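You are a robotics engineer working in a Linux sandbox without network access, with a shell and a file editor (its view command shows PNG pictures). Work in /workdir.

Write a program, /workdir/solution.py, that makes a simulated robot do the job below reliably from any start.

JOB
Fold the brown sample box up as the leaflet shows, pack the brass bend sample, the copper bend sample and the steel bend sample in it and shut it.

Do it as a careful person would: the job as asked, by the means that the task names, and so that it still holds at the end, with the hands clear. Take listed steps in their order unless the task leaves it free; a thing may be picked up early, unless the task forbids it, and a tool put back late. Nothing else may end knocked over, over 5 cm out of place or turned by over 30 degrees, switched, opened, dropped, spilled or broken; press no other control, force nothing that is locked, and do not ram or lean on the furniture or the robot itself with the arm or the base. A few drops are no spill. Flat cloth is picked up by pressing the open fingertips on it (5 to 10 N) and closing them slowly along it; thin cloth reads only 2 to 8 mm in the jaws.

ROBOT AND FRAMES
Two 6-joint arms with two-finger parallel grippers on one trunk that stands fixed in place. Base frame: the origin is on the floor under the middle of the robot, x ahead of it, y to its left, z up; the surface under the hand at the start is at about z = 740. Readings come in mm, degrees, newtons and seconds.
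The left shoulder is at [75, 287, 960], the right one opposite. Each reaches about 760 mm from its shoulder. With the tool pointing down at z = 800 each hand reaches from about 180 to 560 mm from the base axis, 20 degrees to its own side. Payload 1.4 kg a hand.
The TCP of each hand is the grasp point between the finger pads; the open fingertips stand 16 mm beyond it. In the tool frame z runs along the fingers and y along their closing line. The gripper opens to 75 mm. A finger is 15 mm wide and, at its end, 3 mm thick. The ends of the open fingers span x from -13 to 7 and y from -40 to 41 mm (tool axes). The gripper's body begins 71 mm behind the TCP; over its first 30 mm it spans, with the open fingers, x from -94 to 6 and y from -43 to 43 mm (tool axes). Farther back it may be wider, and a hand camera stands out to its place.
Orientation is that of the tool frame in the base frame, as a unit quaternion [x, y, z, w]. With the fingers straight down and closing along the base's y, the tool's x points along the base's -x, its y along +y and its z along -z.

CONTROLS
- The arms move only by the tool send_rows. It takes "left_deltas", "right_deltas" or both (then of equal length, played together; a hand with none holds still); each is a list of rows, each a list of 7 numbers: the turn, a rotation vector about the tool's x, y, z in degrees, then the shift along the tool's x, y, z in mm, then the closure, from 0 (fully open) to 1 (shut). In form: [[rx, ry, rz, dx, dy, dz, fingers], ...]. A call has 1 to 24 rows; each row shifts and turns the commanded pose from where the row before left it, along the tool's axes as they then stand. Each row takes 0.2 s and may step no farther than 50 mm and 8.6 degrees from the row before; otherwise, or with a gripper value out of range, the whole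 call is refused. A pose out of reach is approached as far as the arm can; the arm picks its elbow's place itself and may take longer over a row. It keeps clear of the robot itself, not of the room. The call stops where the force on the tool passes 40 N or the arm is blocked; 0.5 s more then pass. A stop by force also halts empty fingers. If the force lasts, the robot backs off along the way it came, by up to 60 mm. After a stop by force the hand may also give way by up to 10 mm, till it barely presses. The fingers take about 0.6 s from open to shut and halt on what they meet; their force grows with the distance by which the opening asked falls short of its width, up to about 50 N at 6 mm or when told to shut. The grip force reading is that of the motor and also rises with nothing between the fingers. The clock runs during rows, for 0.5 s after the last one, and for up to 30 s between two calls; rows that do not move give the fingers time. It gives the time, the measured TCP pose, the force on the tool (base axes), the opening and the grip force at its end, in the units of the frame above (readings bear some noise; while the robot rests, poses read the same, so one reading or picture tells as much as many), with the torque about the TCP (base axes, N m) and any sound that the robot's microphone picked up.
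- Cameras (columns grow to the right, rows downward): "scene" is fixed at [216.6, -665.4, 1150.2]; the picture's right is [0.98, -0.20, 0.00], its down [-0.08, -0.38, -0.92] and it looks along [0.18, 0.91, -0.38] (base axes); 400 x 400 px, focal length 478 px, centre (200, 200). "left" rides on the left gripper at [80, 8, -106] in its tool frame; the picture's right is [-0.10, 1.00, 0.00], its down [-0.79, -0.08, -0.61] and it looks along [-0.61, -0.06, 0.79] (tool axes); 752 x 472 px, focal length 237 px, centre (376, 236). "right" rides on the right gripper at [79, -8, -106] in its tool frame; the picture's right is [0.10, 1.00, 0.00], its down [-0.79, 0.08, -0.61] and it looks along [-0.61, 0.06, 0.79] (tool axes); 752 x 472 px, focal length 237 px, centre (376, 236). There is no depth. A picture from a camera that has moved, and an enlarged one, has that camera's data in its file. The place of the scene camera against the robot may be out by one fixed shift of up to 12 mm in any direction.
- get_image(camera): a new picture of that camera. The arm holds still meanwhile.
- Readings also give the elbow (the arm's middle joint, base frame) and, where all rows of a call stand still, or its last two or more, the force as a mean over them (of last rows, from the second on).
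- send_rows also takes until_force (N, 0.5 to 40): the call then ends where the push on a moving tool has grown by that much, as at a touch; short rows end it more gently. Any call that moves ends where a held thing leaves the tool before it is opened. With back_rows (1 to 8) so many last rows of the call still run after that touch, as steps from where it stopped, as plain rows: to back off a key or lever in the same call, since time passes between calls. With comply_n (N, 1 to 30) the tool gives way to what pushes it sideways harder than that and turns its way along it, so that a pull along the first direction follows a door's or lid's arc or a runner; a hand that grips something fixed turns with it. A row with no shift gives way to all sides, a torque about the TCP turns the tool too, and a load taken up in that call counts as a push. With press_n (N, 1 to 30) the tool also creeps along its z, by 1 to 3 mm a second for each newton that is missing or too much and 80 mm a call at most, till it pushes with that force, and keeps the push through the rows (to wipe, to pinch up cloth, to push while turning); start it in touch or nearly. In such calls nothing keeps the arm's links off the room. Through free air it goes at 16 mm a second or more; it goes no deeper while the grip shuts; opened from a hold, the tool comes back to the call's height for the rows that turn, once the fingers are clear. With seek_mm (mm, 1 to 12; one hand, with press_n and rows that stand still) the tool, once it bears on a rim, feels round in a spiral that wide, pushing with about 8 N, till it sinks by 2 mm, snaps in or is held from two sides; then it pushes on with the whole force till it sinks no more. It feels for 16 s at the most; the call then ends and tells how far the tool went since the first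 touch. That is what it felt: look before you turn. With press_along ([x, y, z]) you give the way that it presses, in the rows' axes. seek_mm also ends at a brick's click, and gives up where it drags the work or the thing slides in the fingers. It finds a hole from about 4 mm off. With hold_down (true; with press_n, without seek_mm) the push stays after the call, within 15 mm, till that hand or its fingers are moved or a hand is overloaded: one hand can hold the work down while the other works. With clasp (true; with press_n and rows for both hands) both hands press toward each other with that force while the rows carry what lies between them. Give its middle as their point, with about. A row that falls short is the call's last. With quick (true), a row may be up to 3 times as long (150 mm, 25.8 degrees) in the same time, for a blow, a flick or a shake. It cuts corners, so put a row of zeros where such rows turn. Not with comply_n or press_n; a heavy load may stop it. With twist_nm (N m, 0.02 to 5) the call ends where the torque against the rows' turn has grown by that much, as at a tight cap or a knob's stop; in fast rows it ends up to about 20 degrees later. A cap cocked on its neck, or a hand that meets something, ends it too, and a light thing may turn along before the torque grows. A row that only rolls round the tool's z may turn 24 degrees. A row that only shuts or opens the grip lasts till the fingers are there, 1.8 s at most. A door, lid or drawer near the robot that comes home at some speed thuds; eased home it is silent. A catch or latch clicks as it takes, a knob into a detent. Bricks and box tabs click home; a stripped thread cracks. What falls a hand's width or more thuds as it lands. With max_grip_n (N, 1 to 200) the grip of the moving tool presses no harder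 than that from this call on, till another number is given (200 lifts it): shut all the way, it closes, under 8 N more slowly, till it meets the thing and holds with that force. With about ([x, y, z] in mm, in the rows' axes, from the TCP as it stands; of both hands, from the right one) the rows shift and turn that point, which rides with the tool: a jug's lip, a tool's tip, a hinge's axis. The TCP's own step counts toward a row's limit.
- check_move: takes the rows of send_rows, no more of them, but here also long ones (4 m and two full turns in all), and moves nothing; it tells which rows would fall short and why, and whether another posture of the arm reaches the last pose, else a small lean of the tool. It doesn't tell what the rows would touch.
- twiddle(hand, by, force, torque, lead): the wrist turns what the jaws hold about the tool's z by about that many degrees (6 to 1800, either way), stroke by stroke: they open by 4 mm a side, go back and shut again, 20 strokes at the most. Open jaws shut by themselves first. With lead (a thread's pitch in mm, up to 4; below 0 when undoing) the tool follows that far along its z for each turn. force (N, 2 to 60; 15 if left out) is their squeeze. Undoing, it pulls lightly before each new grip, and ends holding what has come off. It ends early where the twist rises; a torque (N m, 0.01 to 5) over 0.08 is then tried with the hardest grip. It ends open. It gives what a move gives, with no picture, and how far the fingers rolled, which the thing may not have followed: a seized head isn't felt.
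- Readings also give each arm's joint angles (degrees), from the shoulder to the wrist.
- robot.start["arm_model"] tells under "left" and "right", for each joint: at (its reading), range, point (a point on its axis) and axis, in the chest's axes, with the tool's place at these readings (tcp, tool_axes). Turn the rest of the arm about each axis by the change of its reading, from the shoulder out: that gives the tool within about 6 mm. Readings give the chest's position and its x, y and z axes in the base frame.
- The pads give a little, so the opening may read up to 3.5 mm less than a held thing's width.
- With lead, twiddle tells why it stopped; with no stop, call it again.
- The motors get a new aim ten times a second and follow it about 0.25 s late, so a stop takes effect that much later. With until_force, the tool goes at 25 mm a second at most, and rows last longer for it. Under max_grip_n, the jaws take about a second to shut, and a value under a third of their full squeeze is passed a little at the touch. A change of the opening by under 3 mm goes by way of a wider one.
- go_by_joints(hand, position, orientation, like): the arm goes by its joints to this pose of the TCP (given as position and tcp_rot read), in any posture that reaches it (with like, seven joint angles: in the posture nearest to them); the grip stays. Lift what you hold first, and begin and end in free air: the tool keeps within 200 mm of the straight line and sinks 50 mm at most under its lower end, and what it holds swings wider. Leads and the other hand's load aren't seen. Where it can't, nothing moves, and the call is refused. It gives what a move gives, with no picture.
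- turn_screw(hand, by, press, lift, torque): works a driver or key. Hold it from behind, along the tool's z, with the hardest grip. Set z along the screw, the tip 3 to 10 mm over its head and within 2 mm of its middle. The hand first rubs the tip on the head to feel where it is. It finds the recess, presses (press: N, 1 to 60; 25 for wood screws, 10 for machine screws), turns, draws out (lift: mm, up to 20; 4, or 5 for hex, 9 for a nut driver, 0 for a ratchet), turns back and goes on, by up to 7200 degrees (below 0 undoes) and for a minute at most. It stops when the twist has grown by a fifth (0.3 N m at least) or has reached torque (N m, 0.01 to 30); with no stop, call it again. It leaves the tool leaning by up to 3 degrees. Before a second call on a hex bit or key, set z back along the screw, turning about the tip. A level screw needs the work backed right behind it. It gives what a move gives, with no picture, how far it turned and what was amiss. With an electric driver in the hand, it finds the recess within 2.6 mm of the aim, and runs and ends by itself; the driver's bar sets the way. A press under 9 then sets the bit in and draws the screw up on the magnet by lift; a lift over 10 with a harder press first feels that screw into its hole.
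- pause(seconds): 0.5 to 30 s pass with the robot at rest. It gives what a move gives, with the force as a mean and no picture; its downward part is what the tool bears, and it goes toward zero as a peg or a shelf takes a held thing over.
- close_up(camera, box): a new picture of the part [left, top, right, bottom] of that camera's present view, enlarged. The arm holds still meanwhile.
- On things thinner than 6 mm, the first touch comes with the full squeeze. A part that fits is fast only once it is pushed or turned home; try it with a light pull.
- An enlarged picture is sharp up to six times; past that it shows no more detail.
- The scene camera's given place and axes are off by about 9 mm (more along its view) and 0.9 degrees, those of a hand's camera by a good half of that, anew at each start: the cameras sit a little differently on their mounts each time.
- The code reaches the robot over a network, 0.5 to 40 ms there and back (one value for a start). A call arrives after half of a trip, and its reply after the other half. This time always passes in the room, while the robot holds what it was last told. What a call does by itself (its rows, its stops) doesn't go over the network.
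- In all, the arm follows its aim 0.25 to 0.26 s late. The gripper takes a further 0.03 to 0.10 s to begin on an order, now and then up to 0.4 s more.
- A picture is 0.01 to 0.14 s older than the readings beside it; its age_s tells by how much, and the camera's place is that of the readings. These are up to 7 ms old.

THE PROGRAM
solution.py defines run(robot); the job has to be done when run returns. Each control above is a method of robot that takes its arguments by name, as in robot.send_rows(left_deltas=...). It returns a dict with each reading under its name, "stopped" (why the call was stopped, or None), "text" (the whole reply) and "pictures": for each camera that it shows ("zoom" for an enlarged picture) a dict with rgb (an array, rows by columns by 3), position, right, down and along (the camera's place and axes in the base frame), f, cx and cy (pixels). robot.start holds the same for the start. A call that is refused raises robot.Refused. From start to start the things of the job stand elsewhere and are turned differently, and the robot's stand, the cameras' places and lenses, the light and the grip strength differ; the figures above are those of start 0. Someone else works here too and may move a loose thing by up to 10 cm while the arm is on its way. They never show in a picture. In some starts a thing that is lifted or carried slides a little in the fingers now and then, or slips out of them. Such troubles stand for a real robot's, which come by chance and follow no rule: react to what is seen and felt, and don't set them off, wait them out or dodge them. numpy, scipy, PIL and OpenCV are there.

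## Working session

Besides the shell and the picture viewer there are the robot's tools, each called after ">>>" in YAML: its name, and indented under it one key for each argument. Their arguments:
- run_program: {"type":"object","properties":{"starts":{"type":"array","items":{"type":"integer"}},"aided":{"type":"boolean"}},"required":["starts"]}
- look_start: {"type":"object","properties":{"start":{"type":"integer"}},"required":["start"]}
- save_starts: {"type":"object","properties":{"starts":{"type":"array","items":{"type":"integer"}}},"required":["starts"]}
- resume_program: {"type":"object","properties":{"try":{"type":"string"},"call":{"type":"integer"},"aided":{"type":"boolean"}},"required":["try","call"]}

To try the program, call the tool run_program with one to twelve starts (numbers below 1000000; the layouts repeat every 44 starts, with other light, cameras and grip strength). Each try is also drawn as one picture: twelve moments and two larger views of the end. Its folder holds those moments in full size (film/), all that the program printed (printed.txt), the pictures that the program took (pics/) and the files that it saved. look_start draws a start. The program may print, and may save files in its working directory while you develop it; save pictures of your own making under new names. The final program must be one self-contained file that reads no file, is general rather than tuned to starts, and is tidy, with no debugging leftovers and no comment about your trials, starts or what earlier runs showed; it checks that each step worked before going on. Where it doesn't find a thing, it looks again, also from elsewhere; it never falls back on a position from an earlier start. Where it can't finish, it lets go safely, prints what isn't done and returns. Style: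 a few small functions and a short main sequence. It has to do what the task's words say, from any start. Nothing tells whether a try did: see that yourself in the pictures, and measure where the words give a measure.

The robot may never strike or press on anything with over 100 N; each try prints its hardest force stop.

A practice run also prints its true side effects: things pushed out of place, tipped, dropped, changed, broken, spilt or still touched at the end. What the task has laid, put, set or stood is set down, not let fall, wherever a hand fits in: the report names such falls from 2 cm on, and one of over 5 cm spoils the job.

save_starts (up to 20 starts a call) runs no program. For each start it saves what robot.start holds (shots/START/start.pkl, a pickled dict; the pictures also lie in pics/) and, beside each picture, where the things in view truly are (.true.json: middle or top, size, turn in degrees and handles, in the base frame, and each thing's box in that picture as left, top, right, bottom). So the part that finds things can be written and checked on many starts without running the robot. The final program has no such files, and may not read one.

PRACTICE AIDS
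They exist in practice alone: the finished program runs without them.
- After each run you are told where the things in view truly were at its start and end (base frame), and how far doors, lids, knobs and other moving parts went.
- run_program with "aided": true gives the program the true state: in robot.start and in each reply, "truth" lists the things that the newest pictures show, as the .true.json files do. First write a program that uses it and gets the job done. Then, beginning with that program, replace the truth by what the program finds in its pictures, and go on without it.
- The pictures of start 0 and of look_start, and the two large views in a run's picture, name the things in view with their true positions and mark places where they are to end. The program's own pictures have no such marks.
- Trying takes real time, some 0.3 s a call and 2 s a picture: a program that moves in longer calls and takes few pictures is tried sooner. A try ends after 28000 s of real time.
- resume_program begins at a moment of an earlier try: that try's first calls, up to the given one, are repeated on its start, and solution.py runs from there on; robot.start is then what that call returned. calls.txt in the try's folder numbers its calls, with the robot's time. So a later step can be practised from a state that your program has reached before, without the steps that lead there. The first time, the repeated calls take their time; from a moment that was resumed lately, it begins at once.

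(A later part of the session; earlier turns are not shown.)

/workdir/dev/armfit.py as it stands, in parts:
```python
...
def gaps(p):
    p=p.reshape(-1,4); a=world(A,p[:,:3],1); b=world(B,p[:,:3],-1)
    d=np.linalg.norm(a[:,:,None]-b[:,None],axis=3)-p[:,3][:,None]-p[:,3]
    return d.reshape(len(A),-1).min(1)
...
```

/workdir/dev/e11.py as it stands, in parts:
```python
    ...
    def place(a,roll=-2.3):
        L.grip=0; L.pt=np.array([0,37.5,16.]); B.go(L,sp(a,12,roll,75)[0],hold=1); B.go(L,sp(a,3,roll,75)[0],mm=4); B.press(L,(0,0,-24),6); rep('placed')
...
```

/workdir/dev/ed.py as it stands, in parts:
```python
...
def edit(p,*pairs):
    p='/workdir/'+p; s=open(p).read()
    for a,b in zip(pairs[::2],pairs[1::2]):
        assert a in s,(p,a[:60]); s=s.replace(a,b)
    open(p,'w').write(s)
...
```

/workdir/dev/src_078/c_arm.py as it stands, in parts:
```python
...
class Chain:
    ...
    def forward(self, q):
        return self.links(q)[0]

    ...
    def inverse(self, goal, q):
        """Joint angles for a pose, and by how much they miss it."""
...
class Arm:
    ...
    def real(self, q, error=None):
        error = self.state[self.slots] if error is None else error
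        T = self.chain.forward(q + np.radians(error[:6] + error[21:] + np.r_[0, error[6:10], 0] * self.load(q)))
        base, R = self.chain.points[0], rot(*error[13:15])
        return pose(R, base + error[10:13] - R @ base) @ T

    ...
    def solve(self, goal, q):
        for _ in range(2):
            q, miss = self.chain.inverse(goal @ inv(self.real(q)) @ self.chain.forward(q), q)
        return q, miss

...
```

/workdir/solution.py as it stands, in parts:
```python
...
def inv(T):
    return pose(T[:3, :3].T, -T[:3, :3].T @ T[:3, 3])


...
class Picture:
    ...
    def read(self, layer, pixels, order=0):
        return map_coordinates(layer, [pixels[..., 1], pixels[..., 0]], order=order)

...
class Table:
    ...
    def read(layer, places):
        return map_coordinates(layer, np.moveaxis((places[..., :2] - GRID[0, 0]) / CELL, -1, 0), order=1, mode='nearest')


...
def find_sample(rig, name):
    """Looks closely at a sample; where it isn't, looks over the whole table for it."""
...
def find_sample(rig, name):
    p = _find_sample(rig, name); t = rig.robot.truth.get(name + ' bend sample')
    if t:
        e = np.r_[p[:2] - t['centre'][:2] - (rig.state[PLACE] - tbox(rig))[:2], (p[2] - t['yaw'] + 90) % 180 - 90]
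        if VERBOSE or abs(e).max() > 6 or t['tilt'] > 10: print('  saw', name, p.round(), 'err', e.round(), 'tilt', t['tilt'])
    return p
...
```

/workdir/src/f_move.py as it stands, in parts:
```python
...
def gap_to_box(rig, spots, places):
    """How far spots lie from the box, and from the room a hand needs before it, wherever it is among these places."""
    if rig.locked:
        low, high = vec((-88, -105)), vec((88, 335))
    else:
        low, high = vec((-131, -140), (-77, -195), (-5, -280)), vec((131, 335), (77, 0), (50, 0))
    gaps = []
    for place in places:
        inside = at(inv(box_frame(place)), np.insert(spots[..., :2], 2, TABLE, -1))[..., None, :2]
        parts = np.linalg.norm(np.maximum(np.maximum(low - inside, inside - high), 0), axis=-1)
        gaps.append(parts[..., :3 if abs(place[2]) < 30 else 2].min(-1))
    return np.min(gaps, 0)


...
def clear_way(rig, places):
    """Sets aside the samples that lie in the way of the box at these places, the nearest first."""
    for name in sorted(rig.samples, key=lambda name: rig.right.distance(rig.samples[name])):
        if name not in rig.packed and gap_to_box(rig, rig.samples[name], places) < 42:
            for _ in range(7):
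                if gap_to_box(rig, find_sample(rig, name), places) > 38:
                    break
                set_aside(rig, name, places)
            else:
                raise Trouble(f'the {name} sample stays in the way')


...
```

```bash
cd /workdir; python3 - <<'E'
exec(open('dev/ed.py').read())
edit('src/c_arm.py','''            q, miss = self.chain.inverse(goal @ inv(self.real(q)) @ self.chain.forward(q), q)
''','''            bent = np.r_[q[:2], max(q[2], 0.5), q[3:]]
            q, miss = self.chain.inverse(goal @ inv(self.real(q)) @ self.chain.forward(q), bent)
''')
edit('src/f_move.py','''        gaps.append(parts[..., :3 if abs(place[2]) < 30 else 2].min(-1))
''','''        worked_on = abs(place[2]) < 20 and place[1] > 100
        gaps.append(parts[..., :3 if worked_on else 2].min(-1))
''','''            for _ in range(7):
                if gap_to_box(rig, find_sample(rig, name), places) > 38:
''','''            for enough in (38, 38, 38, 34, 30, 26, 22):
                if gap_to_box(rig, find_sample(rig, name), places) > enough:
''')
E
sh dev/mk2 y2; python3 /tmp/r68.py | grep -E "^60|goal"; python3 dev/mock2.py 0 | tail -12; cp solution.py dev/sol_081.py
```

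```text
 goal [443.8 104.8 803. ] [ 45.2  69.8  31.8  64.9  77.5 -39.1] 0.055328393433807715
60 [ 45.2  69.8  31.8  64.9  77.5 -39.1] 0.1
 goal [609. -28. 812.] [ 29.8  72.2  30.   55.5  90.2 -62.2] 0.09906491676881617
60 [ 29.8  72.2  30.   55.5  90.2 -62.2] 0.1
time 844.3000000000003
attempt>roll_front>roll_over>tip_front body right 19
attempt>roll_front>roll_over><lambda>>lock_front body right 19
```

>>> run_program:
  starts: [46,47,53,56,57,58,60,62,63,65,68,29]
  aided: true

```text
start 46: the program ran to its end; ended at 1188 s after 1442 calls; force stops 0; side effects: none; picture: runs/081_start46/film.png
truly, at the start (base frame, mm): brown sample box middle [380.0, -23.0, 741.0], turned 35.0 degrees; brass bend sample middle [658.0, -166.0, 749.0], turned -63.0 degrees; brown sample box inside top [379.0, -21.0, 743.0], turned 35.0 degrees; copper bend sample middle [608.0, -285.0, 749.0], turned 27.0 degrees; steel bend sample middle [381.0, -221.0, 751.0], turned -172.0 degrees; brown sample box back wall middle [317.0, 67.0, 741.0], turned to -0.0 degrees (shut 90.0, open 0.0); brown sample box left front ear middle [358.0, -173.0, 741.0], turned to -0.0 degrees (shut 90.0, open 0.0); brown sample box right back ear middle [403.0, 127.0, 741.0], turned to 0.0 degrees (shut 90.0, open 0.0); brown sample box lid middle [257.0, 153.0, 741.0], turned to -0.0 degrees (shut 90.0, open 0.0); brown sample box left back ear middle [232.0, 7.0, 741.0], turned to 0.0 degrees (shut 90.0, open 0.0); brown sample box right lid wing middle [332.0, 210.0, 741.0], turned to 0.0 degrees (shut 90.0, open 0.0); brown sample box left side middle [294.0, -83.0, 741.0], turned to -0.0 degrees (shut 90.0, open 0.0); brown sample box right side middle [466.0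, 38.0, 741.0], turned to -0.0 degrees (shut 90.0, open 0.0); brown sample box wall top middle [460.0, -136.0, 741.0], turned to -0.0 degrees (shut 90.0, open 0.0); brown sample box front wall middle [443.0, -112.0, 741.0], turned to -0.0 degrees (shut 90.0, open 0.0); brown sample box left lid wing middle [178.0, 101.0, 741.0], turned to -0.0 degrees (shut 90.0, open 0.0)
truly, at the end (base frame, mm): brown sample box middle [403.0, 28.0, 741.0], turned -1.0 degrees; brown sample box inside top [403.0, 30.0, 743.0], turned -1.0 degrees; brown sample box wall top middle [401.0, -53.0, 793.0], turned to 80.4 degrees (shut 90.0, open 0.0); brown sample box front wall middle [401.0, -56.0, 767.0], turned to 89.5 degrees (shut 90.0, open 0.0); brown sample box inner wall middle [401.0, -49.0, 768.0], turned to 98.7 degrees (shut 90.0, open 0.0); brown sample box left front ear middle [351.0, -52.0, 767.0], turned to 89.6 degrees (shut 90.0, open 0.0); brown sample box lid middle [403.0, 34.0, 790.0], turned to 92.0 degrees (shut 90.0, open 0.0); brown sample box left lid wing middle [329.0, 32.0, 770.0], turned to 93.5 degrees (shut 90.0, open 0.0); brown sample box right side middle [482.0, 27.0, 767.0], turned to 89.4 degrees (shut 90.0, open 0.0); brown sample box left side middle [323.0, 30.0, 767.0], turned to 89.4 degrees (shut 90.0, open 0.0); brown sample box back wall middle [404.0, 113.0, 767.0], turned to 89.7 degrees (shut 90.0, open 0.0); brown sample box left back ear middle [353.0, 110.0, 767.0], turned to 89.6 degrees (shut 90.0, open 0.0); leaflet middle [696.0, 247.0, 873.0], turned -78.0 degrees; blue model gripper middle [425.0, 608.0, 753.0], turned 90.0 degrees
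truly, parts that move: brown sample box back wall turns from 90 (shut) to 0 (open) degrees: -0 at the start, -0.1 to 90.5 on the way, 89.7 at the end; brown sample box left front ear turns from 90 (shut) to 0 (open) degrees: -0 at the start, -6.8 to 160 on the way, 89.6 at the end; brown sample box right back ear turns from 90 (shut) to 0 (open) degrees: 0 at the start, -6.1 to 172 on the way, 89.6 at the end; brown sample box lid turns from 90 (shut) to 0 (open) degrees: -0 at the start, -0.4 to 92 on the way, 92 at the end; brown sample box left back ear turns from 90 (shut) to 0 (open) degrees: 0 at the start, -6.8 to 172 on the way, 89.6 at the end; brown sample box right lid wing turns from 90 (shut) to 0 (open) degrees: 0 at the start, 0 to 147.1 on the way, 87.9 at the end; brown sample box left side turns from 90 (shut) to 0 (open) degrees: -0 at the start, -0 to 138.5 on the way, 89.4 at the end; brown sample box right side turns from 90 (shut) to 0 (open) degrees: -0 at the start, -0 to 137.9 on the way, 89.4 at the end

start 47: the program ran to its end; ended at 1132 s after 1346 calls; force stops 0; side effects: none; picture: runs/081_start47/film.png
truly, at the start (base frame, mm): brown sample box middle [336.0, 87.0, 742.0], turned 22.0 degrees; brass bend sample middle [468.0, -285.0, 749.0], turned -171.0 degrees; brown sample box inside top [335.0, 88.0, 743.0], turned 22.0 degrees; copper bend sample middle [278.0, -209.0, 749.0], turned -46.0 degrees; steel bend sample middle [255.0, -308.0, 749.0], turned -121.0 degrees; brown sample box left front ear middle [281.0, -55.0, 742.0], turned to 0.0 degrees (shut 90.0, open 0.0); brown sample box left side middle [239.0, 47.0, 742.0], turned to -0.0 degrees (shut 90.0, open 0.0); brown sample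 box front wall middle [377.0, -15.0, 742.0], turned to 0.0 degrees (shut 90.0, open 0.0); brown sample box wall top middle [388.0, -42.0, 742.0], turned to 0.0 degrees (shut 90.0, open 0.0); brown sample box inner wall middle [399.0, -68.0, 742.0], turned to 0.0 degrees (shut 90.0, open 0.0); brown sample box left back ear middle [197.0, 148.0, 742.0], turned to -0.0 degrees (shut 90.0, open 0.0); brown sample box back wall middle [294.0, 188.0, 742.0], turned to -0.1 degrees (shut 90.0, open 0.0); brown sample box right front ear middle [474.0, 25.0, 742.0], turned to 0.0 degrees (shut 90.0, open 0.0); brown sample box right side middle [432.0, 127.0, 742.0], turned to -0.0 degrees (shut 90.0, open 0.0); brown sample box right back ear middle [390.0, 228.0, 742.0], turned to -0.0 degrees (shut 90.0, open 0.0); brown sample box left lid wing middle [165.0, 252.0, 741.0], turned to 0.0 degrees (shut 90.0, open 0.0)
truly, at the end (base frame, mm): brown sample box middle [401.0, 31.0, 741.0], turned 0.0 degrees; brown sample box inside top [401.0, 33.0, 743.0], turned 0.0 degrees; brown sample box wall top middle [401.0, -50.0, 793.0], turned to 75.3 degrees (shut 90.0, open 0.0); brown sample box front wall middle [401.0, -53.0, 767.0], turned to 89.7 degrees (shut 90.0, open 0.0); brown sample box inner wall middle [401.0, -46.0, 769.0], turned to 103.6 degrees (shut 90.0, open 0.0); brown sample box left front ear middle [351.0, -49.0, 767.0], turned to 89.6 degrees (shut 90.0, open 0.0); brown sample box lid middle [401.0, 38.0, 790.0], turned to 94.0 degrees (shut 90.0, open 0.0); brown sample box left side middle [322.0, 32.0, 767.0], turned to 89.5 degrees (shut 90.0, open 0.0); brown sample box left lid wing middle [328.0, 36.0, 770.0], turned to 93.2 degrees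 (shut 90.0, open 0.0); brown sample box right side middle [480.0, 31.0, 767.0], turned to 90.5 degrees (shut 90.0, open 0.0); brown sample box back wall middle [402.0, 116.0, 767.0], turned to 87.6 degrees (shut 90.0, open 0.0); brown sample box left back ear middle [351.0, 113.0, 767.0], turned to 89.5 degrees (shut 90.0, open 0.0); leaflet middle [657.0, 203.0, 873.0], turned -81.0 degrees; blue model gripper middle [375.0, 608.0, 753.0], turned 90.0 degrees
truly, parts that move: brown sample box left front ear turns from 90 (shut) to 0 (open) degrees: 0 at the start, -9.8 to 161.6 on the way, 89.6 at the end; brown sample box left side turns from 90 (shut) to 0 (open) degrees: -0 at the start, -0 to 139.9 on the way, 89.5 at the end; brown sample box front wall turns from 90 (shut) to 0 (open) degrees: 0 at the start, -0.2 to 91.3 on the way, 89.7 at the end; brown sample box wall top turns from 90 (shut) to 0 (open) degrees: 0 at the start, 0 to 80.2 on the way, 75.3 at the end; brown sample box inner wall turns from 90 (shut) to 0 (open) degrees: 0 at the start, 0 to 112.4 on the way, 103.6 at the end; brown sample box left back ear turns from 90 (shut) to 0 (open) degrees: -0 at the start, -9.8 to 172 on the way, 89.5 at the end; brown sample box back wall turns from 90 (shut) to 0 (open) degrees: -0.1 at the start, -0.2 to 90.5 on the way, 87.6 at the end; brown sample box right front ear turns from 90 (shut) to 0 (open) degrees: 0 at the start, -4.7 to 163.2 on the way, 89.6 at the end

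start 53: the program ran to its end; ended at 1046 s after 1297 calls; force stops 0; side effects: sample box left dust is still touched; picture: runs/081_start53/film.png
truly, at the start (base frame, mm): brown sample box middle [310.0, 189.0, 742.0], turned -2.0 degrees; brass bend sample middle [350.0, -126.0, 749.0], turned 131.0 degrees; brown sample box inside top [310.0, 191.0, 743.0], turned -2.0 degrees; copper bend sample middle [329.0, -218.0, 749.0], turned -175.0 degrees; steel bend sample middle [446.0, -138.0, 749.0], turned -102.0 degrees; brown sample box inner wall middle [304.0, 22.0, 742.0], turned to 0.0 degrees (shut 90.0, open 0.0); brown sample box left front ear middle [201.0, 83.0, 742.0], turned to 0.0 degrees (shut 90.0, open 0.0); brown sample box front wall middle [306.0, 80.0, 742.0], turned to 0.0 degrees (shut 90.0, open 0.0); brown sample box wall top middle [305.0, 51.0, 742.0], turned to 0.0 degrees (shut 90.0, open 0.0); brown sample box left side middle [205.0, 193.0, 742.0], turned to -0.0 degrees (shut 90.0, open 0.0); brown sample box right front ear middle [410.0, 75.0, 742.0], turned to 0.0 degrees (shut 90.0, open 0.0); brown sample box right side middle [415.0, 185.0, 742.0], turned to -0.0 degrees (shut 90.0, open 0.0); brown sample box left back ear middle [210.0, 302.0, 742.0], turned to -0.0 degrees (shut 90.0, open 0.0); brown sample box back wall middle [314.0, 299.0, 742.0], turned to -0.1 degrees (shut 90.0, open 0.0); brown sample box right back ear middle [418.0, 295.0, 742.0], turned to -0.0 degrees (shut 90.0, open 0.0); brown sample box lid middle [318.0, 403.0, 741.0], turned to 0.1 degrees (shut 90.0, open 0.0)
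truly, at the end (base frame, mm): brown sample box middle [400.0, 35.0, 741.0], turned -3.0 degrees; brass bend sample middle [374.0, 16.0, 752.0], turned 176.0 degrees; brown sample box inside top [400.0, 37.0, 743.0], turned -3.0 degrees; copper bend sample middle [429.0, 38.0, 752.0], turned 178.0 degrees; steel bend sample middle [372.0, 67.0, 752.0], turned 177.0 degrees; brown sample box left lid wing middle [333.0, 256.0, 761.0], turned to 83.6 degrees (shut 90.0, open 0.0); brown sample box lid middle [410.0, 249.0, 741.0], turned to -0.0 degrees (shut 90.0, open 0.0); brown sample box lid flap middle [414.0, 349.0, 742.0], turned to 0.3 degrees (shut 90.0, open 0.0); brown sample box back wall middle [405.0, 145.0, 741.0], turned to 0.0 degrees (shut 90.0, open 0.0); brown sample box right lid wing middle [483.0, 249.0, 761.0], turned to 93.6 degrees (shut 90.0, open 0.0); brown sample box left back ear middle [353.0, 118.0, 768.0], turned to 90.4 degrees (shut 90.0, open 0.0); brown sample box right back ear middle [455.0, 113.0, 768.0], turned to 91.4 degrees (shut 90.0, open 0.0); brown sample box left side middle [321.0, 38.0, 767.0], turned to 88.7 degrees (shut 90.0, open 0.0); brown sample box right side middle [480.0, 31.0, 767.0], turned to 88.7 degrees (shut 90.0, open 0.0); brown sample box inner wall middle [397.0, -42.0, 769.0], turned to 99.6 degrees (shut 90.0, open 0.0); brown sample box wall top middle [397.0, -46.0, 793.0], turned to 79.5 degrees (shut 90.0, open 0.0)
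truly, parts that move: brown sample box inner wall turns from 90 (shut) to 0 (open) degrees: 0 at the start, 0 to 109.7 on the way, 99.6 at the end; brown sample box left front ear turns from 90 (shut) to 0 (open) degrees: 0 at the start, -8 to 159.6 on the way, 89.6 at the end; brown sample box front wall turns from 90 (shut) to 0 (open) degrees: 0 at the start, -0.1 to 90.9 on the way, 89.5 at the end; brown sample box wall top turns from 90 (shut) to 0 (open) degrees: 0 at the start, 0 to 97.7 on the way, 79.5 at the end; brown sample box left side turns from 90 (shut) to 0 (open) degrees: -0 at the start, -0 to 139.1 on the way, 88.7 at the end; brown sample box right front ear turns from 90 (shut) to 0 (open) degrees: 0 at the start, -7.7 to 163.7 on the way, 89.6 at the end; brown sample box right side turns from 90 (shut) to 0 (open) degrees: -0 at the start, -0 to 138.7 on the way, 88.7 at the end; brown sample box left back ear turns from 90 (shut) to 0 (open) degrees: -0 at the start, -8 to 172 on the way, 90.4 at the end

start 56: the program ran to its end; ended at 1474 s after 1792 calls; force stops 1, the hardest at 40 N; side effects: none; picture: runs/081_start56/film.png
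truly, at the start (base frame, mm): brown sample box middle [489.0, 232.0, 741.0], turned 7.0 degrees; brass bend sample middle [513.0, -93.0, 749.0], turned -150.0 degrees; brown sample box inside top [489.0, 233.0, 743.0], turned 7.0 degrees; copper bend sample middle [425.0, -90.0, 749.0], turned -131.0 degrees; steel bend sample middle [662.0, -54.0, 749.0], turned -149.0 degrees; brown sample box left side middle [386.0, 218.0, 741.0], turned to -0.0 degrees (shut 90.0, open 0.0); brown sample box left front ear middle [400.0, 109.0, 741.0], turned to -0.0 degrees (shut 90.0, open 0.0); brown sample box left back ear middle [372.0, 327.0, 741.0], turned to 0.0 degrees (shut 90.0, open 0.0); brown sample box front wall middle [503.0, 123.0, 741.0], turned to -0.0 degrees (shut 90.0, open 0.0); brown sample box wall top middle [507.0, 94.0, 741.0], turned to -0.0 degrees (shut 90.0, open 0.0); brown sample box back wall middle [475.0, 340.0, 741.0], turned to -0.0 degrees (shut 90.0, open 0.0); brown sample box inner wall middle [511.0, 66.0, 741.0], turned to -0.0 degrees (shut 90.0, open 0.0); brown sample box left lid wing middle [368.0, 435.0, 741.0], turned to 0.0 degrees (shut 90.0, open 0.0); brown sample box right side middle [593.0, 245.0, 741.0], turned to -0.0 degrees (shut 90.0, open 0.0); brown sample box right front ear middle [607.0, 136.0, 741.0], turned to -0.0 degrees (shut 90.0, open 0.0); brown sample box lid middle [462.0, 444.0, 741.0], turned to 0.0 degrees (shut 90.0, open 0.0)
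truly, at the end (base frame, mm): brown sample box middle [392.0, 37.0, 741.0], turned 0.0 degrees; brown sample box inside top [392.0, 38.0, 743.0], turned 0.0 degrees; brown sample box wall top middle [393.0, -44.0, 793.0], turned to 80.6 degrees (shut 90.0, open 0.0); brown sample box front wall middle [393.0, -48.0, 767.0], turned to 89.5 degrees (shut 90.0, open 0.0); brown sample box inner wall middle [393.0, -41.0, 768.0], turned to 98.5 degrees (shut 90.0, open 0.0); brown sample box left front ear middle [343.0, -44.0, 767.0], turned to 89.6 degrees (shut 90.0, open 0.0); brown sample box lid middle [392.0, 42.0, 790.0], turned to 92.2 degrees (shut 90.0, open 0.0); brown sample box left lid wing middle [317.0, 39.0, 770.0], turned to 87.9 degrees (shut 90.0, open 0.0); brown sample box left side middle [313.0, 36.0, 767.0], turned to 89.4 degrees (shut 90.0, open 0.0); brown sample box right side middle [472.0, 37.0, 767.0], turned to 89.4 degrees (shut 90.0, open 0.0); brown sample box back wall middle [392.0, 121.0, 767.0], turned to 89.5 degrees (shut 90.0, open 0.0); brown sample box left back ear middle [341.0, 117.0, 767.0], turned to 89.6 degrees (shut 90.0, open 0.0); leaflet middle [773.0, 258.0, 873.0], turned -96.0 degrees
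truly, parts that move: brown sample box left side turns from 90 (shut) to 0 (open) degrees: -0 at the start, -0 to 138 on the way, 89.4 at the end; brown sample box left front ear turns from 90 (shut) to 0 (open) degrees: -0 at the start, -6.1 to 159.6 on the way, 89.6 at the end; brown sample box left back ear turns from 90 (shut) to 0 (open) degrees: 0 at the start, -6.1 to 172 on the way, 89.6 at the end; brown sample box front wall turns from 90 (shut) to 0 (open) degrees: -0 at the start, -0.1 to 91.1 on the way, 89.5 at the end; brown sample box wall top turns from 90 (shut) to 0 (open) degrees: -0 at the start, -0 to 97.6 on the way, 80.6 at the end; brown sample box back wall turns from 90 (shut) to 0 (open) degrees: -0 at the start, -0.5 to 90.5 on the way, 89.5 at the end; brown sample box inner wall turns from 90 (shut) to 0 (open) degrees: -0 at the start, -0 to 110.4 on the way, 98.5 at the end; brown sample box left lid wing turns from 90 (shut) to 0 (open) degrees: 0 at the start, 0 to 143.5 on the way, 87.9 at the end

start 57: the program ran to its end; ended at 1141 s after 1391 calls; force stops 0; side effects: none; picture: runs/081_start57/film.png
truly, at the start (base frame, mm): brown sample box middle [410.0, 108.0, 742.0], turned -9.0 degrees; brass bend sample middle [328.0, -221.0, 749.0], turned 119.0 degrees; brown sample box inside top [411.0, 110.0, 743.0], turned -9.0 degrees; copper bend sample middle [410.0, -242.0, 749.0], turned 131.0 degrees; steel bend sample middle [470.0, -155.0, 749.0], turned -16.0 degrees; brown sample box left side middle [307.0, 125.0, 742.0], turned to -0.0 degrees (shut 90.0, open 0.0); brown sample box left front ear middle [289.0, 16.0, 742.0], turned to 0.0 degrees (shut 90.0, open 0.0); brown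 sample box front wall middle [393.0, 0.0, 742.0], turned to 0.0 degrees (shut 90.0, open 0.0); brown sample box left back ear middle [325.0, 233.0, 742.0], turned to -0.0 degrees (shut 90.0, open 0.0); brown sample box inner wall middle [383.0, -57.0, 742.0], turned to 0.0 degrees (shut 90.0, open 0.0); brown sample box wall top middle [388.0, -29.0, 742.0], turned to 0.0 degrees (shut 90.0, open 0.0); brown sample box back wall middle [428.0, 216.0, 742.0], turned to -0.1 degrees (shut 90.0, open 0.0); brown sample box right side middle [514.0, 91.0, 742.0], turned to -0.0 degrees (shut 90.0, open 0.0); brown sample box right front ear middle [496.0, -17.0, 742.0], turned to 0.0 degrees (shut 90.0, open 0.0); brown sample box right back ear middle [531.0, 199.0, 742.0], turned to -0.0 degrees (shut 90.0, open 0.0); brown sample box left lid wing middle [353.0, 338.0, 741.0], turned to 0.0 degrees (shut 90.0, open 0.0)
truly, at the end (base frame, mm): brown sample box middle [401.0, 39.0, 741.0], turned 2.0 degrees; brown sample box inside top [401.0, 41.0, 743.0], turned 2.0 degrees; brown sample box wall top middle [403.0, -41.0, 793.0], turned to 80.1 degrees (shut 90.0, open 0.0); brown sample box front wall middle [403.0, -45.0, 767.0], turned to 89.5 degrees (shut 90.0, open 0.0); brown sample box inner wall middle [403.0, -38.0, 768.0], turned to 99.0 degrees (shut 90.0, open 0.0); brown sample box left front ear middle [353.0, -43.0, 767.0], turned to 89.6 degrees (shut 90.0, open 0.0); brown sample box lid middle [401.0, 45.0, 790.0], turned to 92.1 degrees (shut 90.0, open 0.0); brown sample box left lid wing middle [327.0, 40.0, 770.0], turned to 92.1 degrees (shut 90.0, open 0.0); brown sample box left side middle [321.0, 37.0, 767.0], turned to 89.4 degrees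 (shut 90.0, open 0.0); brown sample box right side middle [480.0, 42.0, 767.0], turned to 89.4 degrees (shut 90.0, open 0.0); brown sample box back wall middle [398.0, 124.0, 767.0], turned to 89.6 degrees (shut 90.0, open 0.0); brown sample box left back ear middle [347.0, 119.0, 767.0], turned to 89.6 degrees (shut 90.0, open 0.0); leaflet middle [670.0, 133.0, 873.0], turned -94.0 degrees
truly, parts that move: brown sample box left side turns from 90 (shut) to 0 (open) degrees: -0 at the start, -0 to 137.6 on the way, 89.4 at the end; brown sample box left front ear turns from 90 (shut) to 0 (open) degrees: 0 at the start, -5.4 to 161 on the way, 89.6 at the end; brown sample box front wall turns from 90 (shut) to 0 (open) degrees: 0 at the start, -0.1 to 91.2 on the way, 89.5 at the end; brown sample box left back ear turns from 90 (shut) to 0 (open) degrees: -0 at the start, -5.4 to 172 on the way, 89.6 at the end; brown sample box inner wall turns from 90 (shut) to 0 (open) degrees: 0 at the start, 0 to 111.9 on the way, 99 at the end; brown sample box wall top turns from 90 (shut) to 0 (open) degrees: 0 at the start, 0 to 97.7 on the way, 80.1 at the end; brown sample box back wall turns from 90 (shut) to 0 (open) degrees: -0.1 at the start, -0.3 to 90.5 on the way, 89.6 at the end; brown sample box right side turns from 90 (shut) to 0 (open) degrees: -0 at the start, -0 to 138.4 on the way, 89.4 at the end

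start 58: the program ran to its end; ended at 1096 s after 1312 calls; force stops 0; side effects: none; picture: runs/081_start58/film.png
truly, at the start (base frame, mm): brown sample box middle [314.0, 127.0, 742.0], turned -2.0 degrees; brass bend sample middle [486.0, -174.0, 749.0], turned -105.0 degrees; brown sample box inside top [314.0, 129.0, 743.0], turned -2.0 degrees; copper bend sample middle [374.0, -186.0, 749.0], turned -16.0 degrees; steel bend sample middle [502.0, -55.0, 749.0], turned 69.0 degrees; brown sample box front wall middle [310.0, 18.0, 742.0], turned to 0.0 degrees (shut 90.0, open 0.0); brown sample box right side middle [419.0, 124.0, 742.0], turned to -0.0 degrees (shut 90.0, open 0.0); brown sample box left side middle [210.0, 131.0, 742.0], turned to -0.0 degrees (shut 90.0, open 0.0); brown sample box wall top middle [310.0, -11.0, 742.0], turned to 0.0 degrees (shut 90.0, open 0.0); brown sample box back wall middle [318.0, 237.0, 742.0], turned to -0.1 degrees (shut 90.0, open 0.0); brown sample box right front ear middle [415.0, 14.0, 742.0], turned to 0.0 degrees (shut 90.0, open 0.0); brown sample box left front ear middle [206.0, 21.0, 742.0], turned to 0.0 degrees (shut 90.0, open 0.0); brown sample box inner wall middle [309.0, -40.0, 742.0], turned to 0.0 degrees (shut 90.0, open 0.0); brown sample box right back ear middle [422.0, 233.0, 742.0], turned to -0.0 degrees (shut 90.0, open 0.0); brown sample box left back ear middle [213.0, 240.0, 742.0], turned to -0.0 degrees (shut 90.0, open 0.0); brown sample box lid middle [321.0, 341.0, 741.0], turned to 0.1 degrees (shut 90.0, open 0.0)
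truly, at the end (base frame, mm): brown sample box middle [396.0, 26.0, 741.0], turned 1.0 degrees; brown sample box inside top [396.0, 27.0, 743.0], turned 1.0 degrees; brown sample box wall top middle [397.0, -55.0, 793.0], turned to 81.6 degrees (shut 90.0, open 0.0); brown sample box front wall middle [397.0, -59.0, 767.0], turned to 89.5 degrees (shut 90.0, open 0.0); brown sample box inner wall middle [397.0, -52.0, 768.0], turned to 97.6 degrees (shut 90.0, open 0.0); brown sample box lid middle [396.0, 33.0, 789.0], turned to 94.7 degrees (shut 90.0, open 0.0); brown sample box left side middle [317.0, 25.0, 767.0], turned to 89.7 degrees (shut 90.0, open 0.0); brown sample box right side middle [475.0, 27.0, 767.0], turned to 90.3 degrees (shut 90.0, open 0.0); brown sample box left lid wing middle [322.0, 29.0, 769.0], turned to 93.1 degrees (shut 90.0, open 0.0); brown sample box back wall middle [395.0, 111.0, 767.0], turned to 87.7 degrees (shut 90.0, open 0.0); brown sample box left back ear middle [344.0, 106.0, 767.0], turned to 89.7 degrees (shut 90.0, open 0.0); leaflet middle [682.0, 128.0, 873.0], turned -92.0 degrees
truly, parts that move: brown sample box front wall turns from 90 (shut) to 0 (open) degrees: 0 at the start, -0.1 to 91.3 on the way, 89.5 at the end; brown sample box right side turns from 90 (shut) to 0 (open) degrees: -0 at the start, -0 to 137.6 on the way, 90.3 at the end; brown sample box left side turns from 90 (shut) to 0 (open) degrees: -0 at the start, -0 to 139.6 on the way, 89.7 at the end; brown sample box wall top turns from 90 (shut) to 0 (open) degrees: 0 at the start, 0 to 96.9 on the way, 81.6 at the end; brown sample box back wall turns from 90 (shut) to 0 (open) degrees: -0.1 at the start, -0.3 to 90.5 on the way,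 87.7 at the end; brown sample box right front ear turns from 90 (shut) to 0 (open) degrees: 0 at the start, -5.6 to 164.4 on the way, 89.6 at the end; brown sample box left front ear turns from 90 (shut) to 0 (open) degrees: 0 at the start, -9.2 to 165.1 on the way, 89.6 at the end; brown sample box inner wall turns from 90 (shut) to 0 (open) degrees: 0 at the start, 0 to 109.9 on the way, 97.6 at the end

start 60: the program ran to its end; ended at 1227 s after 1553 calls; force stops 0; side effects: none; picture: runs/081_start60/film.png
truly, at the start (base frame, mm): brown sample box middle [503.0, 272.0, 742.0], turned 12.0 degrees; brass bend sample middle [364.0, 7.0, 749.0], turned 12.0 degrees; brown sample box inside top [502.0, 273.0, 743.0], turned 12.0 degrees; copper bend sample middle [494.0, -77.0, 749.0], turned -78.0 degrees; steel bend sample middle [399.0, -71.0, 749.0], turned -86.0 degrees; brown sample box left side middle [401.0, 249.0, 742.0], turned to -0.0 degrees (shut 90.0, open 0.0); brown sample box left back ear middle [377.0, 356.0, 742.0], turned to -0.0 degrees (shut 90.0, open 0.0); brown sample box left front ear middle [424.0, 142.0, 742.0], turned to 0.0 degrees (shut 90.0, open 0.0); brown sample box back wall middle [479.0, 379.0, 742.0], turned to -0.1 degrees (shut 90.0, open 0.0); brown sample box left lid wing middle [364.0, 464.0, 741.0], turned to 0.0 degrees (shut 90.0, open 0.0); brown sample box front wall middle [526.0, 164.0, 742.0], turned to 0.0 degrees (shut 90.0, open 0.0); brown sample box wall top middle [533.0, 136.0, 742.0], turned to 0.0 degrees (shut 90.0, open 0.0); brown sample box inner wall middle [539.0, 108.0, 742.0], turned to 0.0 degrees (shut 90.0, open 0.0); brown sample box lid middle [457.0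, 481.0, 741.0], turned to 0.1 degrees (shut 90.0, open 0.0); brown sample box right side middle [605.0, 294.0, 742.0], turned to -0.0 degrees (shut 90.0, open 0.0); brown sample box right back ear middle [582.0, 401.0, 742.0], turned to -0.0 degrees (shut 90.0, open 0.0)
truly, at the end (base frame, mm): brown sample box middle [400.0, 32.0, 741.0], turned -1.0 degrees; brown sample box inside top [400.0, 34.0, 743.0], turned -1.0 degrees; brown sample box wall top middle [398.0, -49.0, 793.0], turned to 81.2 degrees (shut 90.0, open 0.0); brown sample box front wall middle [398.0, -52.0, 767.0], turned to 89.5 degrees (shut 90.0, open 0.0); brown sample box inner wall middle [398.0, -45.0, 768.0], turned to 97.9 degrees (shut 90.0, open 0.0); brown sample box lid middle [400.0, 38.0, 789.0], turned to 93.7 degrees (shut 90.0, open 0.0); brown sample box left side middle [321.0, 34.0, 767.0], turned to 89.6 degrees (shut 90.0, open 0.0); brown sample box right side middle [479.0, 31.0, 767.0], turned to 90.5 degrees (shut 90.0, open 0.0); brown sample box left lid wing middle [325.0, 38.0, 769.0], turned to 90.0 degrees (shut 90.0, open 0.0); brown sample box back wall middle [402.0, 117.0, 767.0], turned to 88.7 degrees (shut 90.0, open 0.0); brown sample box left back ear middle [351.0, 114.0, 767.0], turned to 89.5 degrees (shut 90.0, open 0.0)
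truly, parts that move: brown sample box left side turns from 90 (shut) to 0 (open) degrees: -0 at the start, -0 to 137.9 on the way, 89.6 at the end; brown sample box left back ear turns from 90 (shut) to 0 (open) degrees: -0 at the start, -5.9 to 172 on the way, 89.5 at the end; brown sample box left front ear turns from 90 (shut) to 0 (open) degrees: 0 at the start, -6 to 165.4 on the way, 89.6 at the end; brown sample box back wall turns from 90 (shut) to 0 (open) degrees: -0.1 at the start, -0.4 to 90.5 on the way, 88.7 at the end; brown sample box left lid wing turns from 90 (shut) to 0 (open) degrees: 0 at the start, 0 to 172 on the way, 90 at the end; brown sample box front wall turns from 90 (shut) to 0 (open) degrees: 0 at the start, -0.2 to 90.5 on the way, 89.5 at the end; brown sample box wall top turns from 90 (shut) to 0 (open) degrees: 0 at the start, 0 to 97.6 on the way, 81.2 at the end; brown sample box inner wall turns from 90 (shut) to 0 (open) degrees: 0 at the start, 0 to 109.8 on the way, 97.9 at the end

start 62: the program ran to its end; ended at 585 s after 619 calls; force stops 0; side effects: sample box on the floor; picture: runs/081_start62/film.png
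truly, at the start (base frame, mm): brown sample box middle [521.0, 148.0, 741.0], turned 11.0 degrees; brass bend sample middle [419.0, -74.0, 749.0], turned 178.0 degrees; brown sample box inside top [521.0, 150.0, 743.0], turned 11.0 degrees; copper bend sample middle [507.0, -75.0, 751.0], turned 147.0 degrees; steel bend sample middle [727.0, -99.0, 749.0], turned 60.0 degrees; brown sample box left back ear middle [398.0, 235.0, 741.0], turned to 0.0 degrees (shut 90.0, open 0.0); brown sample box left side middle [419.0, 128.0, 741.0], turned to 0.0 degrees (shut 90.0, open 0.0); brown sample box back wall middle [500.0, 256.0, 741.0], turned to 0.0 degrees (shut 90.0, open 0.0); brown sample box left lid wing middle [387.0, 343.0, 741.0], turned to 0.0 degrees (shut 90.0, open 0.0); brown sample box left front ear middle [440.0, 20.0, 741.0], turned to -0.0 degrees (shut 90.0, open 0.0); brown sample box lid middle [480.0, 358.0, 741.0], turned to 0.0 degrees (shut 90.0, open 0.0); brown sample box front wall middle [543.0, 41.0, 742.0], turned to 0.0 degrees (shut 90.0, open 0.0); brown sample box wall top middle [548.0, 12.0, 742.0], turned to -0.0 degrees (shut 90.0, open 0.0); brown sample box right back ear middle [603.0, 276.0, 741.0], turned to 0.0 degrees (shut 90.0, open 0.0); brown sample box right side middle [624.0, 169.0, 742.0], turned to -0.0 degrees (shut 90.0, open 0.0); brown sample box inner wall middle [554.0, -16.0, 741.0], turned to -0.0 degrees (shut 90.0, open 0.0)
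truly, at the end (base frame, mm): brown sample box middle [64.0, 358.0, 43.0], turned -172.0 degrees; brass bend sample middle [591.0, -174.0, 749.0], turned -166.0 degrees; brown sample box inside top [64.0, 360.0, 41.0], turned -172.0 degrees; copper bend sample middle [381.0, -171.0, 749.0], turned -157.0 degrees; steel bend sample middle [727.0, -99.0, 749.0], turned 60.0 degrees; leaflet middle [814.0, 219.0, 873.0], turned -81.0 degrees
truly, parts that move: brown sample box left back ear turns from 90 (shut) to 0 (open) degrees: 0 at the start, 0 to 0.2 on the way, 0.1 at the end; brown sample box left side turns from 90 (shut) to 0 (open) degrees: 0 at the start, 0 to 0.4 on the way, 0.3 at the end; brown sample box back wall turns from 90 (shut) to 0 (open) degrees: 0 at the start, -0.1 to 0.4 on the way, 0.2 at the end; brown sample box left lid wing turns from 90 (shut) to 0 (open) degrees: 0 at the start, 0 to 0 on the way, -0 at the end; brown sample box left front ear turns from 90 (shut) to 0 (open) degrees: -0 at the start, -0 to -0 on the way, -0 at the end; brown sample box lid turns from 90 (shut) to 0 (open) degrees: 0 at the start, -0.4 to 0 on the way, -0 at the end; brown sample box front wall turns from 90 (shut) to 0 (open) degrees: 0 at the start, -0.1 to 0.4 on the way, -0 at the end; brown sample box wall top turns from 90 (shut) to 0 (open) degrees: -0 at the start, -0.1 to 18.4 on the way, 3.6 at the end

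start 63: the program ran to its end; ended at 1245 s after 1471 calls; force stops 0; side effects: none; picture: runs/081_start63/film.png
truly, at the start (base frame, mm): brown sample box middle [422.0, 109.0, 742.0], turned 60.0 degrees; brass bend sample middle [483.0, -129.0, 749.0], turned -67.0 degrees; brown sample box inside top [421.0, 110.0, 743.0], turned 60.0 degrees; copper bend sample middle [587.0, -200.0, 749.0], turned -133.0 degrees; steel bend sample middle [398.0, -204.0, 749.0], turned 139.0 degrees; brown sample box back wall middle [327.0, 164.0, 742.0], turned to -0.1 degrees (shut 90.0, open 0.0); brown sample box left back ear middle [275.0, 74.0, 742.0], turned to -0.0 degrees (shut 90.0, open 0.0); brown sample box left side middle [370.0, 19.0, 742.0], turned to -0.0 degrees (shut 90.0, open 0.0); brown sample box lid middle [236.0, 217.0, 741.0], turned to 0.1 degrees (shut 90.0, open 0.0); brown sample box left lid wing middle [187.0, 137.0, 741.0], turned to 0.0 degrees (shut 90.0, open 0.0); brown sample box right back ear middle [380.0, 255.0, 742.0], turned to -0.0 degrees (shut 90.0, open 0.0); brown sample box right side middle [474.0, 200.0, 742.0], turned to -0.0 degrees (shut 90.0, open 0.0); brown sample box right lid wing middle [281.0, 300.0, 741.0], turned to 0.0 degrees (shut 90.0, open 0.0); brown sample box front wall middle [517.0, 55.0, 742.0], turned to -0.1 degrees (shut 90.0, open 0.0); brown sample box left front ear middle [465.0, -36.0, 742.0], turned to -0.0 degrees (shut 90.0, open 0.0); brown sample box lid flap middle [150.0, 266.0, 741.0], turned to -0.0 degrees (shut 90.0, open 0.0)
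truly, at the end (base frame, mm): brown sample box middle [402.0, 31.0, 741.0], turned 1.0 degrees; brown sample box inside top [402.0, 33.0, 743.0], turned 1.0 degrees; brown sample box wall top middle [403.0, -50.0, 793.0], turned to 80.6 degrees (shut 90.0, open 0.0); brown sample box front wall middle [403.0, -53.0, 767.0], turned to 89.5 degrees (shut 90.0, open 0.0); brown sample box inner wall middle [403.0, -46.0, 768.0], turned to 98.5 degrees (shut 90.0, open 0.0); brown sample box left front ear middle [353.0, -50.0, 767.0], turned to 89.6 degrees (shut 90.0, open 0.0); brown sample box lid middle [402.0, 37.0, 789.0], turned to 93.5 degrees (shut 90.0, open 0.0); brown sample box left side middle [323.0, 30.0, 767.0], turned to 89.5 degrees (shut 90.0, open 0.0); brown sample box left lid wing middle [329.0, 34.0, 769.0], turned to 94.4 degrees (shut 90.0, open 0.0); brown sample box right side middle [481.0, 32.0, 767.0], turned to 89.5 degrees (shut 90.0, open 0.0); brown sample box back wall middle [401.0, 116.0, 767.0], turned to 88.9 degrees (shut 90.0, open 0.0); brown sample box left back ear middle [350.0, 111.0, 767.0], turned to 89.5 degrees (shut 90.0, open 0.0); leaflet middle [765.0, 254.0, 873.0], turned -79.0 degrees
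truly, parts that move: brown sample box back wall turns from 90 (shut) to 0 (open) degrees: -0.1 at the start, -0.1 to 90.5 on the way, 88.9 at the end; brown sample box left back ear turns from 90 (shut) to 0 (open) degrees: -0 at the start, -5.9 to 172 on the way, 89.5 at the end; brown sample box left side turns from 90 (shut) to 0 (open) degrees: -0 at the start, -0 to 137.9 on the way, 89.5 at the end; brown sample box lid turns from 90 (shut) to 0 (open) degrees: 0.1 at the start, -0.4 to 93.5 on the way, 93.5 at the end; brown sample box left lid wing turns from 90 (shut) to 0 (open) degrees: 0 at the start, 0 to 172 on the way, 94.4 at the end; brown sample box right back ear turns from 90 (shut) to 0 (open) degrees: -0 at the start, -4.8 to 172 on the way, 89.5 at the end; brown sample box right side turns from 90 (shut) to 0 (open) degrees: -0 at the start, -0.1 to 137.2 on the way, 89.5 at the end; brown sample box right lid wing turns from 90 (shut) to 0 (open) degrees: 0 at the start, 0 to 172 on the way, 93.3 at the end

start 65: the program ran to its end; ended at 1186 s after 1452 calls; force stops 0; side effects: none; picture: runs/081_start65/film.png
truly, at the start (base frame, mm): brown sample box middle [477.0, 49.0, 742.0], turned -3.0 degrees; brass bend sample middle [336.0, -80.0, 752.0], turned 67.0 degrees; brown sample box inside top [477.0, 50.0, 743.0], turned -3.0 degrees; copper bend sample middle [352.0, -203.0, 749.0], turned 79.0 degrees; steel bend sample middle [500.0, -190.0, 749.0], turned 113.0 degrees; brown sample box left side middle [372.0, 53.0, 742.0], turned to -0.0 degrees (shut 90.0, open 0.0); brown sample box left front ear middle [367.0, -57.0, 741.0], turned to -0.0 degrees (shut 90.0, open 0.0); brown sample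 box left back ear middle [377.0, 163.0, 742.0], turned to 0.0 degrees (shut 90.0, open 0.0); brown sample box inner wall middle [469.0, -118.0, 742.0], turned to -0.0 degrees (shut 90.0, open 0.0); brown sample box wall top middle [470.0, -90.0, 742.0], turned to -0.0 degrees (shut 90.0, open 0.0); brown sample box front wall middle [472.0, -61.0, 742.0], turned to -0.0 degrees (shut 90.0, open 0.0); brown sample box back wall middle [482.0, 158.0, 742.0], turned to -0.0 degrees (shut 90.0, open 0.0); brown sample box left lid wing middle [392.0, 270.0, 742.0], turned to -0.0 degrees (shut 90.0, open 0.0); brown sample box lid middle [486.0, 263.0, 742.0], turned to 0.0 degrees (shut 90.0, open 0.0); brown sample box right side middle [581.0, 44.0, 742.0], turned to 0.0 degrees (shut 90.0, open 0.0); brown sample box right front ear middle [576.0, -66.0, 741.0], turned to 0.0 degrees (shut 90.0, open 0.0)
truly, at the end (base frame, mm): brown sample box middle [397.0, 43.0, 741.0], turned 3.0 degrees; brown sample box inside top [397.0, 45.0, 743.0], turned 3.0 degrees; brown sample box wall top middle [401.0, -37.0, 793.0], turned to 80.8 degrees (shut 90.0, open 0.0); brown sample box front wall middle [401.0, -41.0, 767.0], turned to 89.5 degrees (shut 90.0, open 0.0); brown sample box inner wall middle [401.0, -34.0, 768.0], turned to 98.3 degrees (shut 90.0, open 0.0); brown sample box left front ear middle [351.0, -40.0, 767.0], turned to 89.6 degrees (shut 90.0, open 0.0); brown sample box lid middle [397.0, 49.0, 790.0], turned to 92.2 degrees (shut 90.0, open 0.0); brown sample box left lid wing middle [324.0, 43.0, 770.0], turned to 92.6 degrees (shut 90.0, open 0.0); brown sample box left side middle [318.0, 40.0, 767.0], turned to 89.4 degrees (shut 90.0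, open 0.0); brown sample box right side middle [477.0, 47.0, 767.0], turned to 89.4 degrees (shut 90.0, open 0.0); brown sample box back wall middle [394.0, 128.0, 767.0], turned to 89.6 degrees (shut 90.0, open 0.0); brown sample box left back ear middle [343.0, 122.0, 767.0], turned to 89.6 degrees (shut 90.0, open 0.0); leaflet middle [748.0, 166.0, 873.0], turned -81.0 degrees
truly, parts that move: brown sample box left side turns from 90 (shut) to 0 (open) degrees: -0 at the start, -0 to 138.8 on the way, 89.4 at the end; brown sample box left front ear turns from 90 (shut) to 0 (open) degrees: -0 at the start, -7.6 to 160.7 on the way, 89.6 at the end; brown sample box left back ear turns from 90 (shut) to 0 (open) degrees: 0 at the start, -7.6 to 172 on the way, 89.6 at the end; brown sample box inner wall turns from 90 (shut) to 0 (open) degrees: -0 at the start, -0 to 110.2 on the way, 98.3 at the end; brown sample box wall top turns from 90 (shut) to 0 (open) degrees: -0 at the start, -0 to 98.5 on the way, 80.8 at the end; brown sample box front wall turns from 90 (shut) to 0 (open) degrees: -0 at the start, -0.1 to 91.3 on the way, 89.5 at the end; brown sample box back wall turns from 90 (shut) to 0 (open) degrees: -0 at the start, -1.2 to 90.5 on the way, 89.6 at the end; brown sample box left lid wing turns from 90 (shut) to 0 (open) degrees: -0 at the start, -0 to 172 on the way, 92.6 at the end

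start 68: the program ran to its end; ended at 1479 s after 1768 calls; force stops 1, the hardest at 40 N; side effects: none; picture: runs/081_start68/film.png
truly, at the start (base frame, mm): brown sample box middle [449.0, 291.0, 742.0], turned 145.0 degrees; brass bend sample middle [389.0, -120.0, 749.0], turned 111.0 degrees; brown sample box inside top [448.0, 290.0, 743.0], turned 145.0 degrees; copper bend sample middle [549.0, -80.0, 749.0], turned 164.0 degrees; steel bend sample middle [630.0, 70.0, 749.0], turned -35.0 degrees; brown sample box right back ear middle [300.0, 263.0, 742.0], turned to -0.0 degrees (shut 90.0, open 0.0); brown sample box back wall middle [385.0, 202.0, 742.0], turned to -0.1 degrees (shut 90.0, open 0.0); brown sample box right lid wing middle [246.0, 168.0, 741.0], turned to 0.0 degrees (shut 90.0, open 0.0); brown sample box right side middle [363.0, 352.0, 742.0], turned to -0.0 degrees (shut 90.0, open 0.0); brown sample box lid middle [325.0, 116.0, 741.0], turned to 0.1 degrees (shut 90.0, open 0.0); brown sample box left back ear middle [471.0, 142.0, 742.0], turned to -0.0 degrees (shut 90.0, open 0.0); brown sample box left lid wing middle [400.0, 59.0, 741.0], turned to 0.0 degrees (shut 90.0, open 0.0); brown sample box lid flap middle [268.0, 35.0, 742.0], turned to -0.0 degrees (shut 90.0, open 0.0); brown sample box left side middle [534.0, 231.0, 742.0], turned to -0.0 degrees (shut 90.0, open 0.0); brown sample box right front ear middle [427.0, 442.0, 742.0], turned to -0.0 degrees (shut 90.0, open 0.0); brown sample box front wall middle [512.0, 381.0, 742.0], turned to -0.0 degrees (shut 90.0, open 0.0)
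truly, at the end (base frame, mm): brown sample box middle [387.0, 42.0, 741.0], turned 0.0 degrees; brown sample box inside top [387.0, 44.0, 743.0], turned 0.0 degrees; brown sample box wall top middle [388.0, -39.0, 793.0], turned to 80.0 degrees (shut 90.0, open 0.0); brown sample box front wall middle [388.0, -42.0, 767.0], turned to 89.5 degrees (shut 90.0, open 0.0); brown sample box inner wall middle [388.0, -35.0, 768.0], turned to 99.0 degrees (shut 90.0, open 0.0); brown sample box left front ear middle [338.0, -39.0, 767.0], turned to 89.6 degrees (shut 90.0, open 0.0); brown sample box lid middle [387.0, 48.0, 790.0], turned to 92.8 degrees (shut 90.0, open 0.0); brown sample box left lid wing middle [316.0, 45.0, 770.0], turned to 99.3 degrees (shut 90.0, open 0.0); brown sample box left side middle [308.0, 42.0, 767.0], turned to 89.4 degrees (shut 90.0, open 0.0); brown sample box right side middle [467.0, 42.0, 767.0], turned to 89.4 degrees (shut 90.0, open 0.0); brown sample box back wall middle [387.0, 127.0, 767.0], turned to 89.0 degrees (shut 90.0, open 0.0); brown sample box left back ear middle [337.0, 123.0, 767.0], turned to 89.5 degrees (shut 90.0, open 0.0)
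truly, parts that move: brown sample box right back ear turns from 90 (shut) to 0 (open) degrees: -0 at the start, -5.1 to 172 on the way, 89.5 at the end; brown sample box back wall turns from 90 (shut) to 0 (open) degrees: -0.1 at the start, -0.1 to 90.5 on the way, 89 at the end; brown sample box right lid wing turns from 90 (shut) to 0 (open) degrees: 0 at the start, 0 to 172 on the way, 92.6 at the end; brown sample box right side turns from 90 (shut) to 0 (open) degrees: -0 at the start, -0.1 to 137.4 on the way, 89.4 at the end; brown sample box lid turns from 90 (shut) to 0 (open) degrees: 0.1 at the start, -0.6 to 92.8 on the way, 92.8 at the end; brown sample box left back ear turns from 90 (shut) to 0 (open) degrees: -0 at the start, -9.9 to 172 on the way, 89.5 at the end; brown sample box left lid wing turns from 90 (shut) to 0 (open) degrees: 0 at the start, 0 to 172 on the way, 99.3 at the end; brown sample box lid flap turns from 90 (shut) to 0 (open) degrees: -0 at the start, -0 to 115.3 on the way, 87.3 at the end

start 29: the program ran to its end; ended at 1032 s after 1247 calls; force stops 0; side effects: none; picture: runs/081_start29/film.png
truly, at the start (base frame, mm): brown sample box middle [381.0, 55.0, 741.0], turned -8.0 degrees; brass bend sample middle [320.0, -195.0, 749.0], turned 163.0 degrees; brown sample box inside top [381.0, 56.0, 743.0], turned -8.0 degrees; copper bend sample middle [475.0, -207.0, 749.0], turned 73.0 degrees; steel bend sample middle [280.0, -133.0, 752.0], turned -2.0 degrees; brown sample box left side middle [277.0, 68.0, 741.0], turned to 0.0 degrees (shut 90.0, open 0.0); brown sample box left back ear middle [292.0, 177.0, 741.0], turned to 0.0 degrees (shut 90.0, open 0.0); brown sample box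 left front ear middle [263.0, -41.0, 741.0], turned to -0.0 degrees (shut 90.0, open 0.0); brown sample box inner wall middle [359.0, -111.0, 741.0], turned to -0.0 degrees (shut 90.0, open 0.0); brown sample box back wall middle [395.0, 163.0, 741.0], turned to 0.0 degrees (shut 90.0, open 0.0); brown sample box front wall middle [367.0, -54.0, 742.0], turned to 0.0 degrees (shut 90.0, open 0.0); brown sample box wall top middle [363.0, -83.0, 742.0], turned to -0.0 degrees (shut 90.0, open 0.0); brown sample box left lid wing middle [316.0, 283.0, 741.0], turned to 0.0 degrees (shut 90.0, open 0.0); brown sample box right side middle [485.0, 41.0, 742.0], turned to -0.0 degrees (shut 90.0, open 0.0); brown sample box lid middle [409.0, 267.0, 741.0], turned to 0.0 degrees (shut 90.0, open 0.0); brown sample box right back ear middle [499.0, 149.0, 742.0], turned to 0.0 degrees (shut 90.0, open 0.0)
truly, at the end (base frame, mm): brown sample box middle [388.0, 38.0, 741.0], turned 2.0 degrees; brown sample box inside top [388.0, 40.0, 743.0], turned 2.0 degrees; brown sample box wall top middle [391.0, -43.0, 793.0], turned to 84.8 degrees (shut 90.0, open 0.0); brown sample box front wall middle [391.0, -46.0, 767.0], turned to 89.5 degrees (shut 90.0, open 0.0); brown sample box inner wall middle [391.0, -39.0, 768.0], turned to 94.3 degrees (shut 90.0, open 0.0); brown sample box lid middle [388.0, 45.0, 789.0], turned to 94.7 degrees (shut 90.0, open 0.0); brown sample box left side middle [309.0, 35.0, 767.0], turned to 89.7 degrees (shut 90.0, open 0.0); brown sample box right side middle [467.0, 41.0, 767.0], turned to 89.7 degrees (shut 90.0, open 0.0); brown sample box left lid wing middle [315.0, 40.0, 769.0], turned to 94.2 degrees (shut 90.0, open 0.0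); brown sample box back wall middle [385.0, 123.0, 767.0], turned to 87.7 degrees (shut 90.0, open 0.0); brown sample box left back ear middle [335.0, 117.0, 767.0], turned to 89.7 degrees (shut 90.0, open 0.0); leaflet middle [695.0, 42.0, 873.0], turned -79.0 degrees
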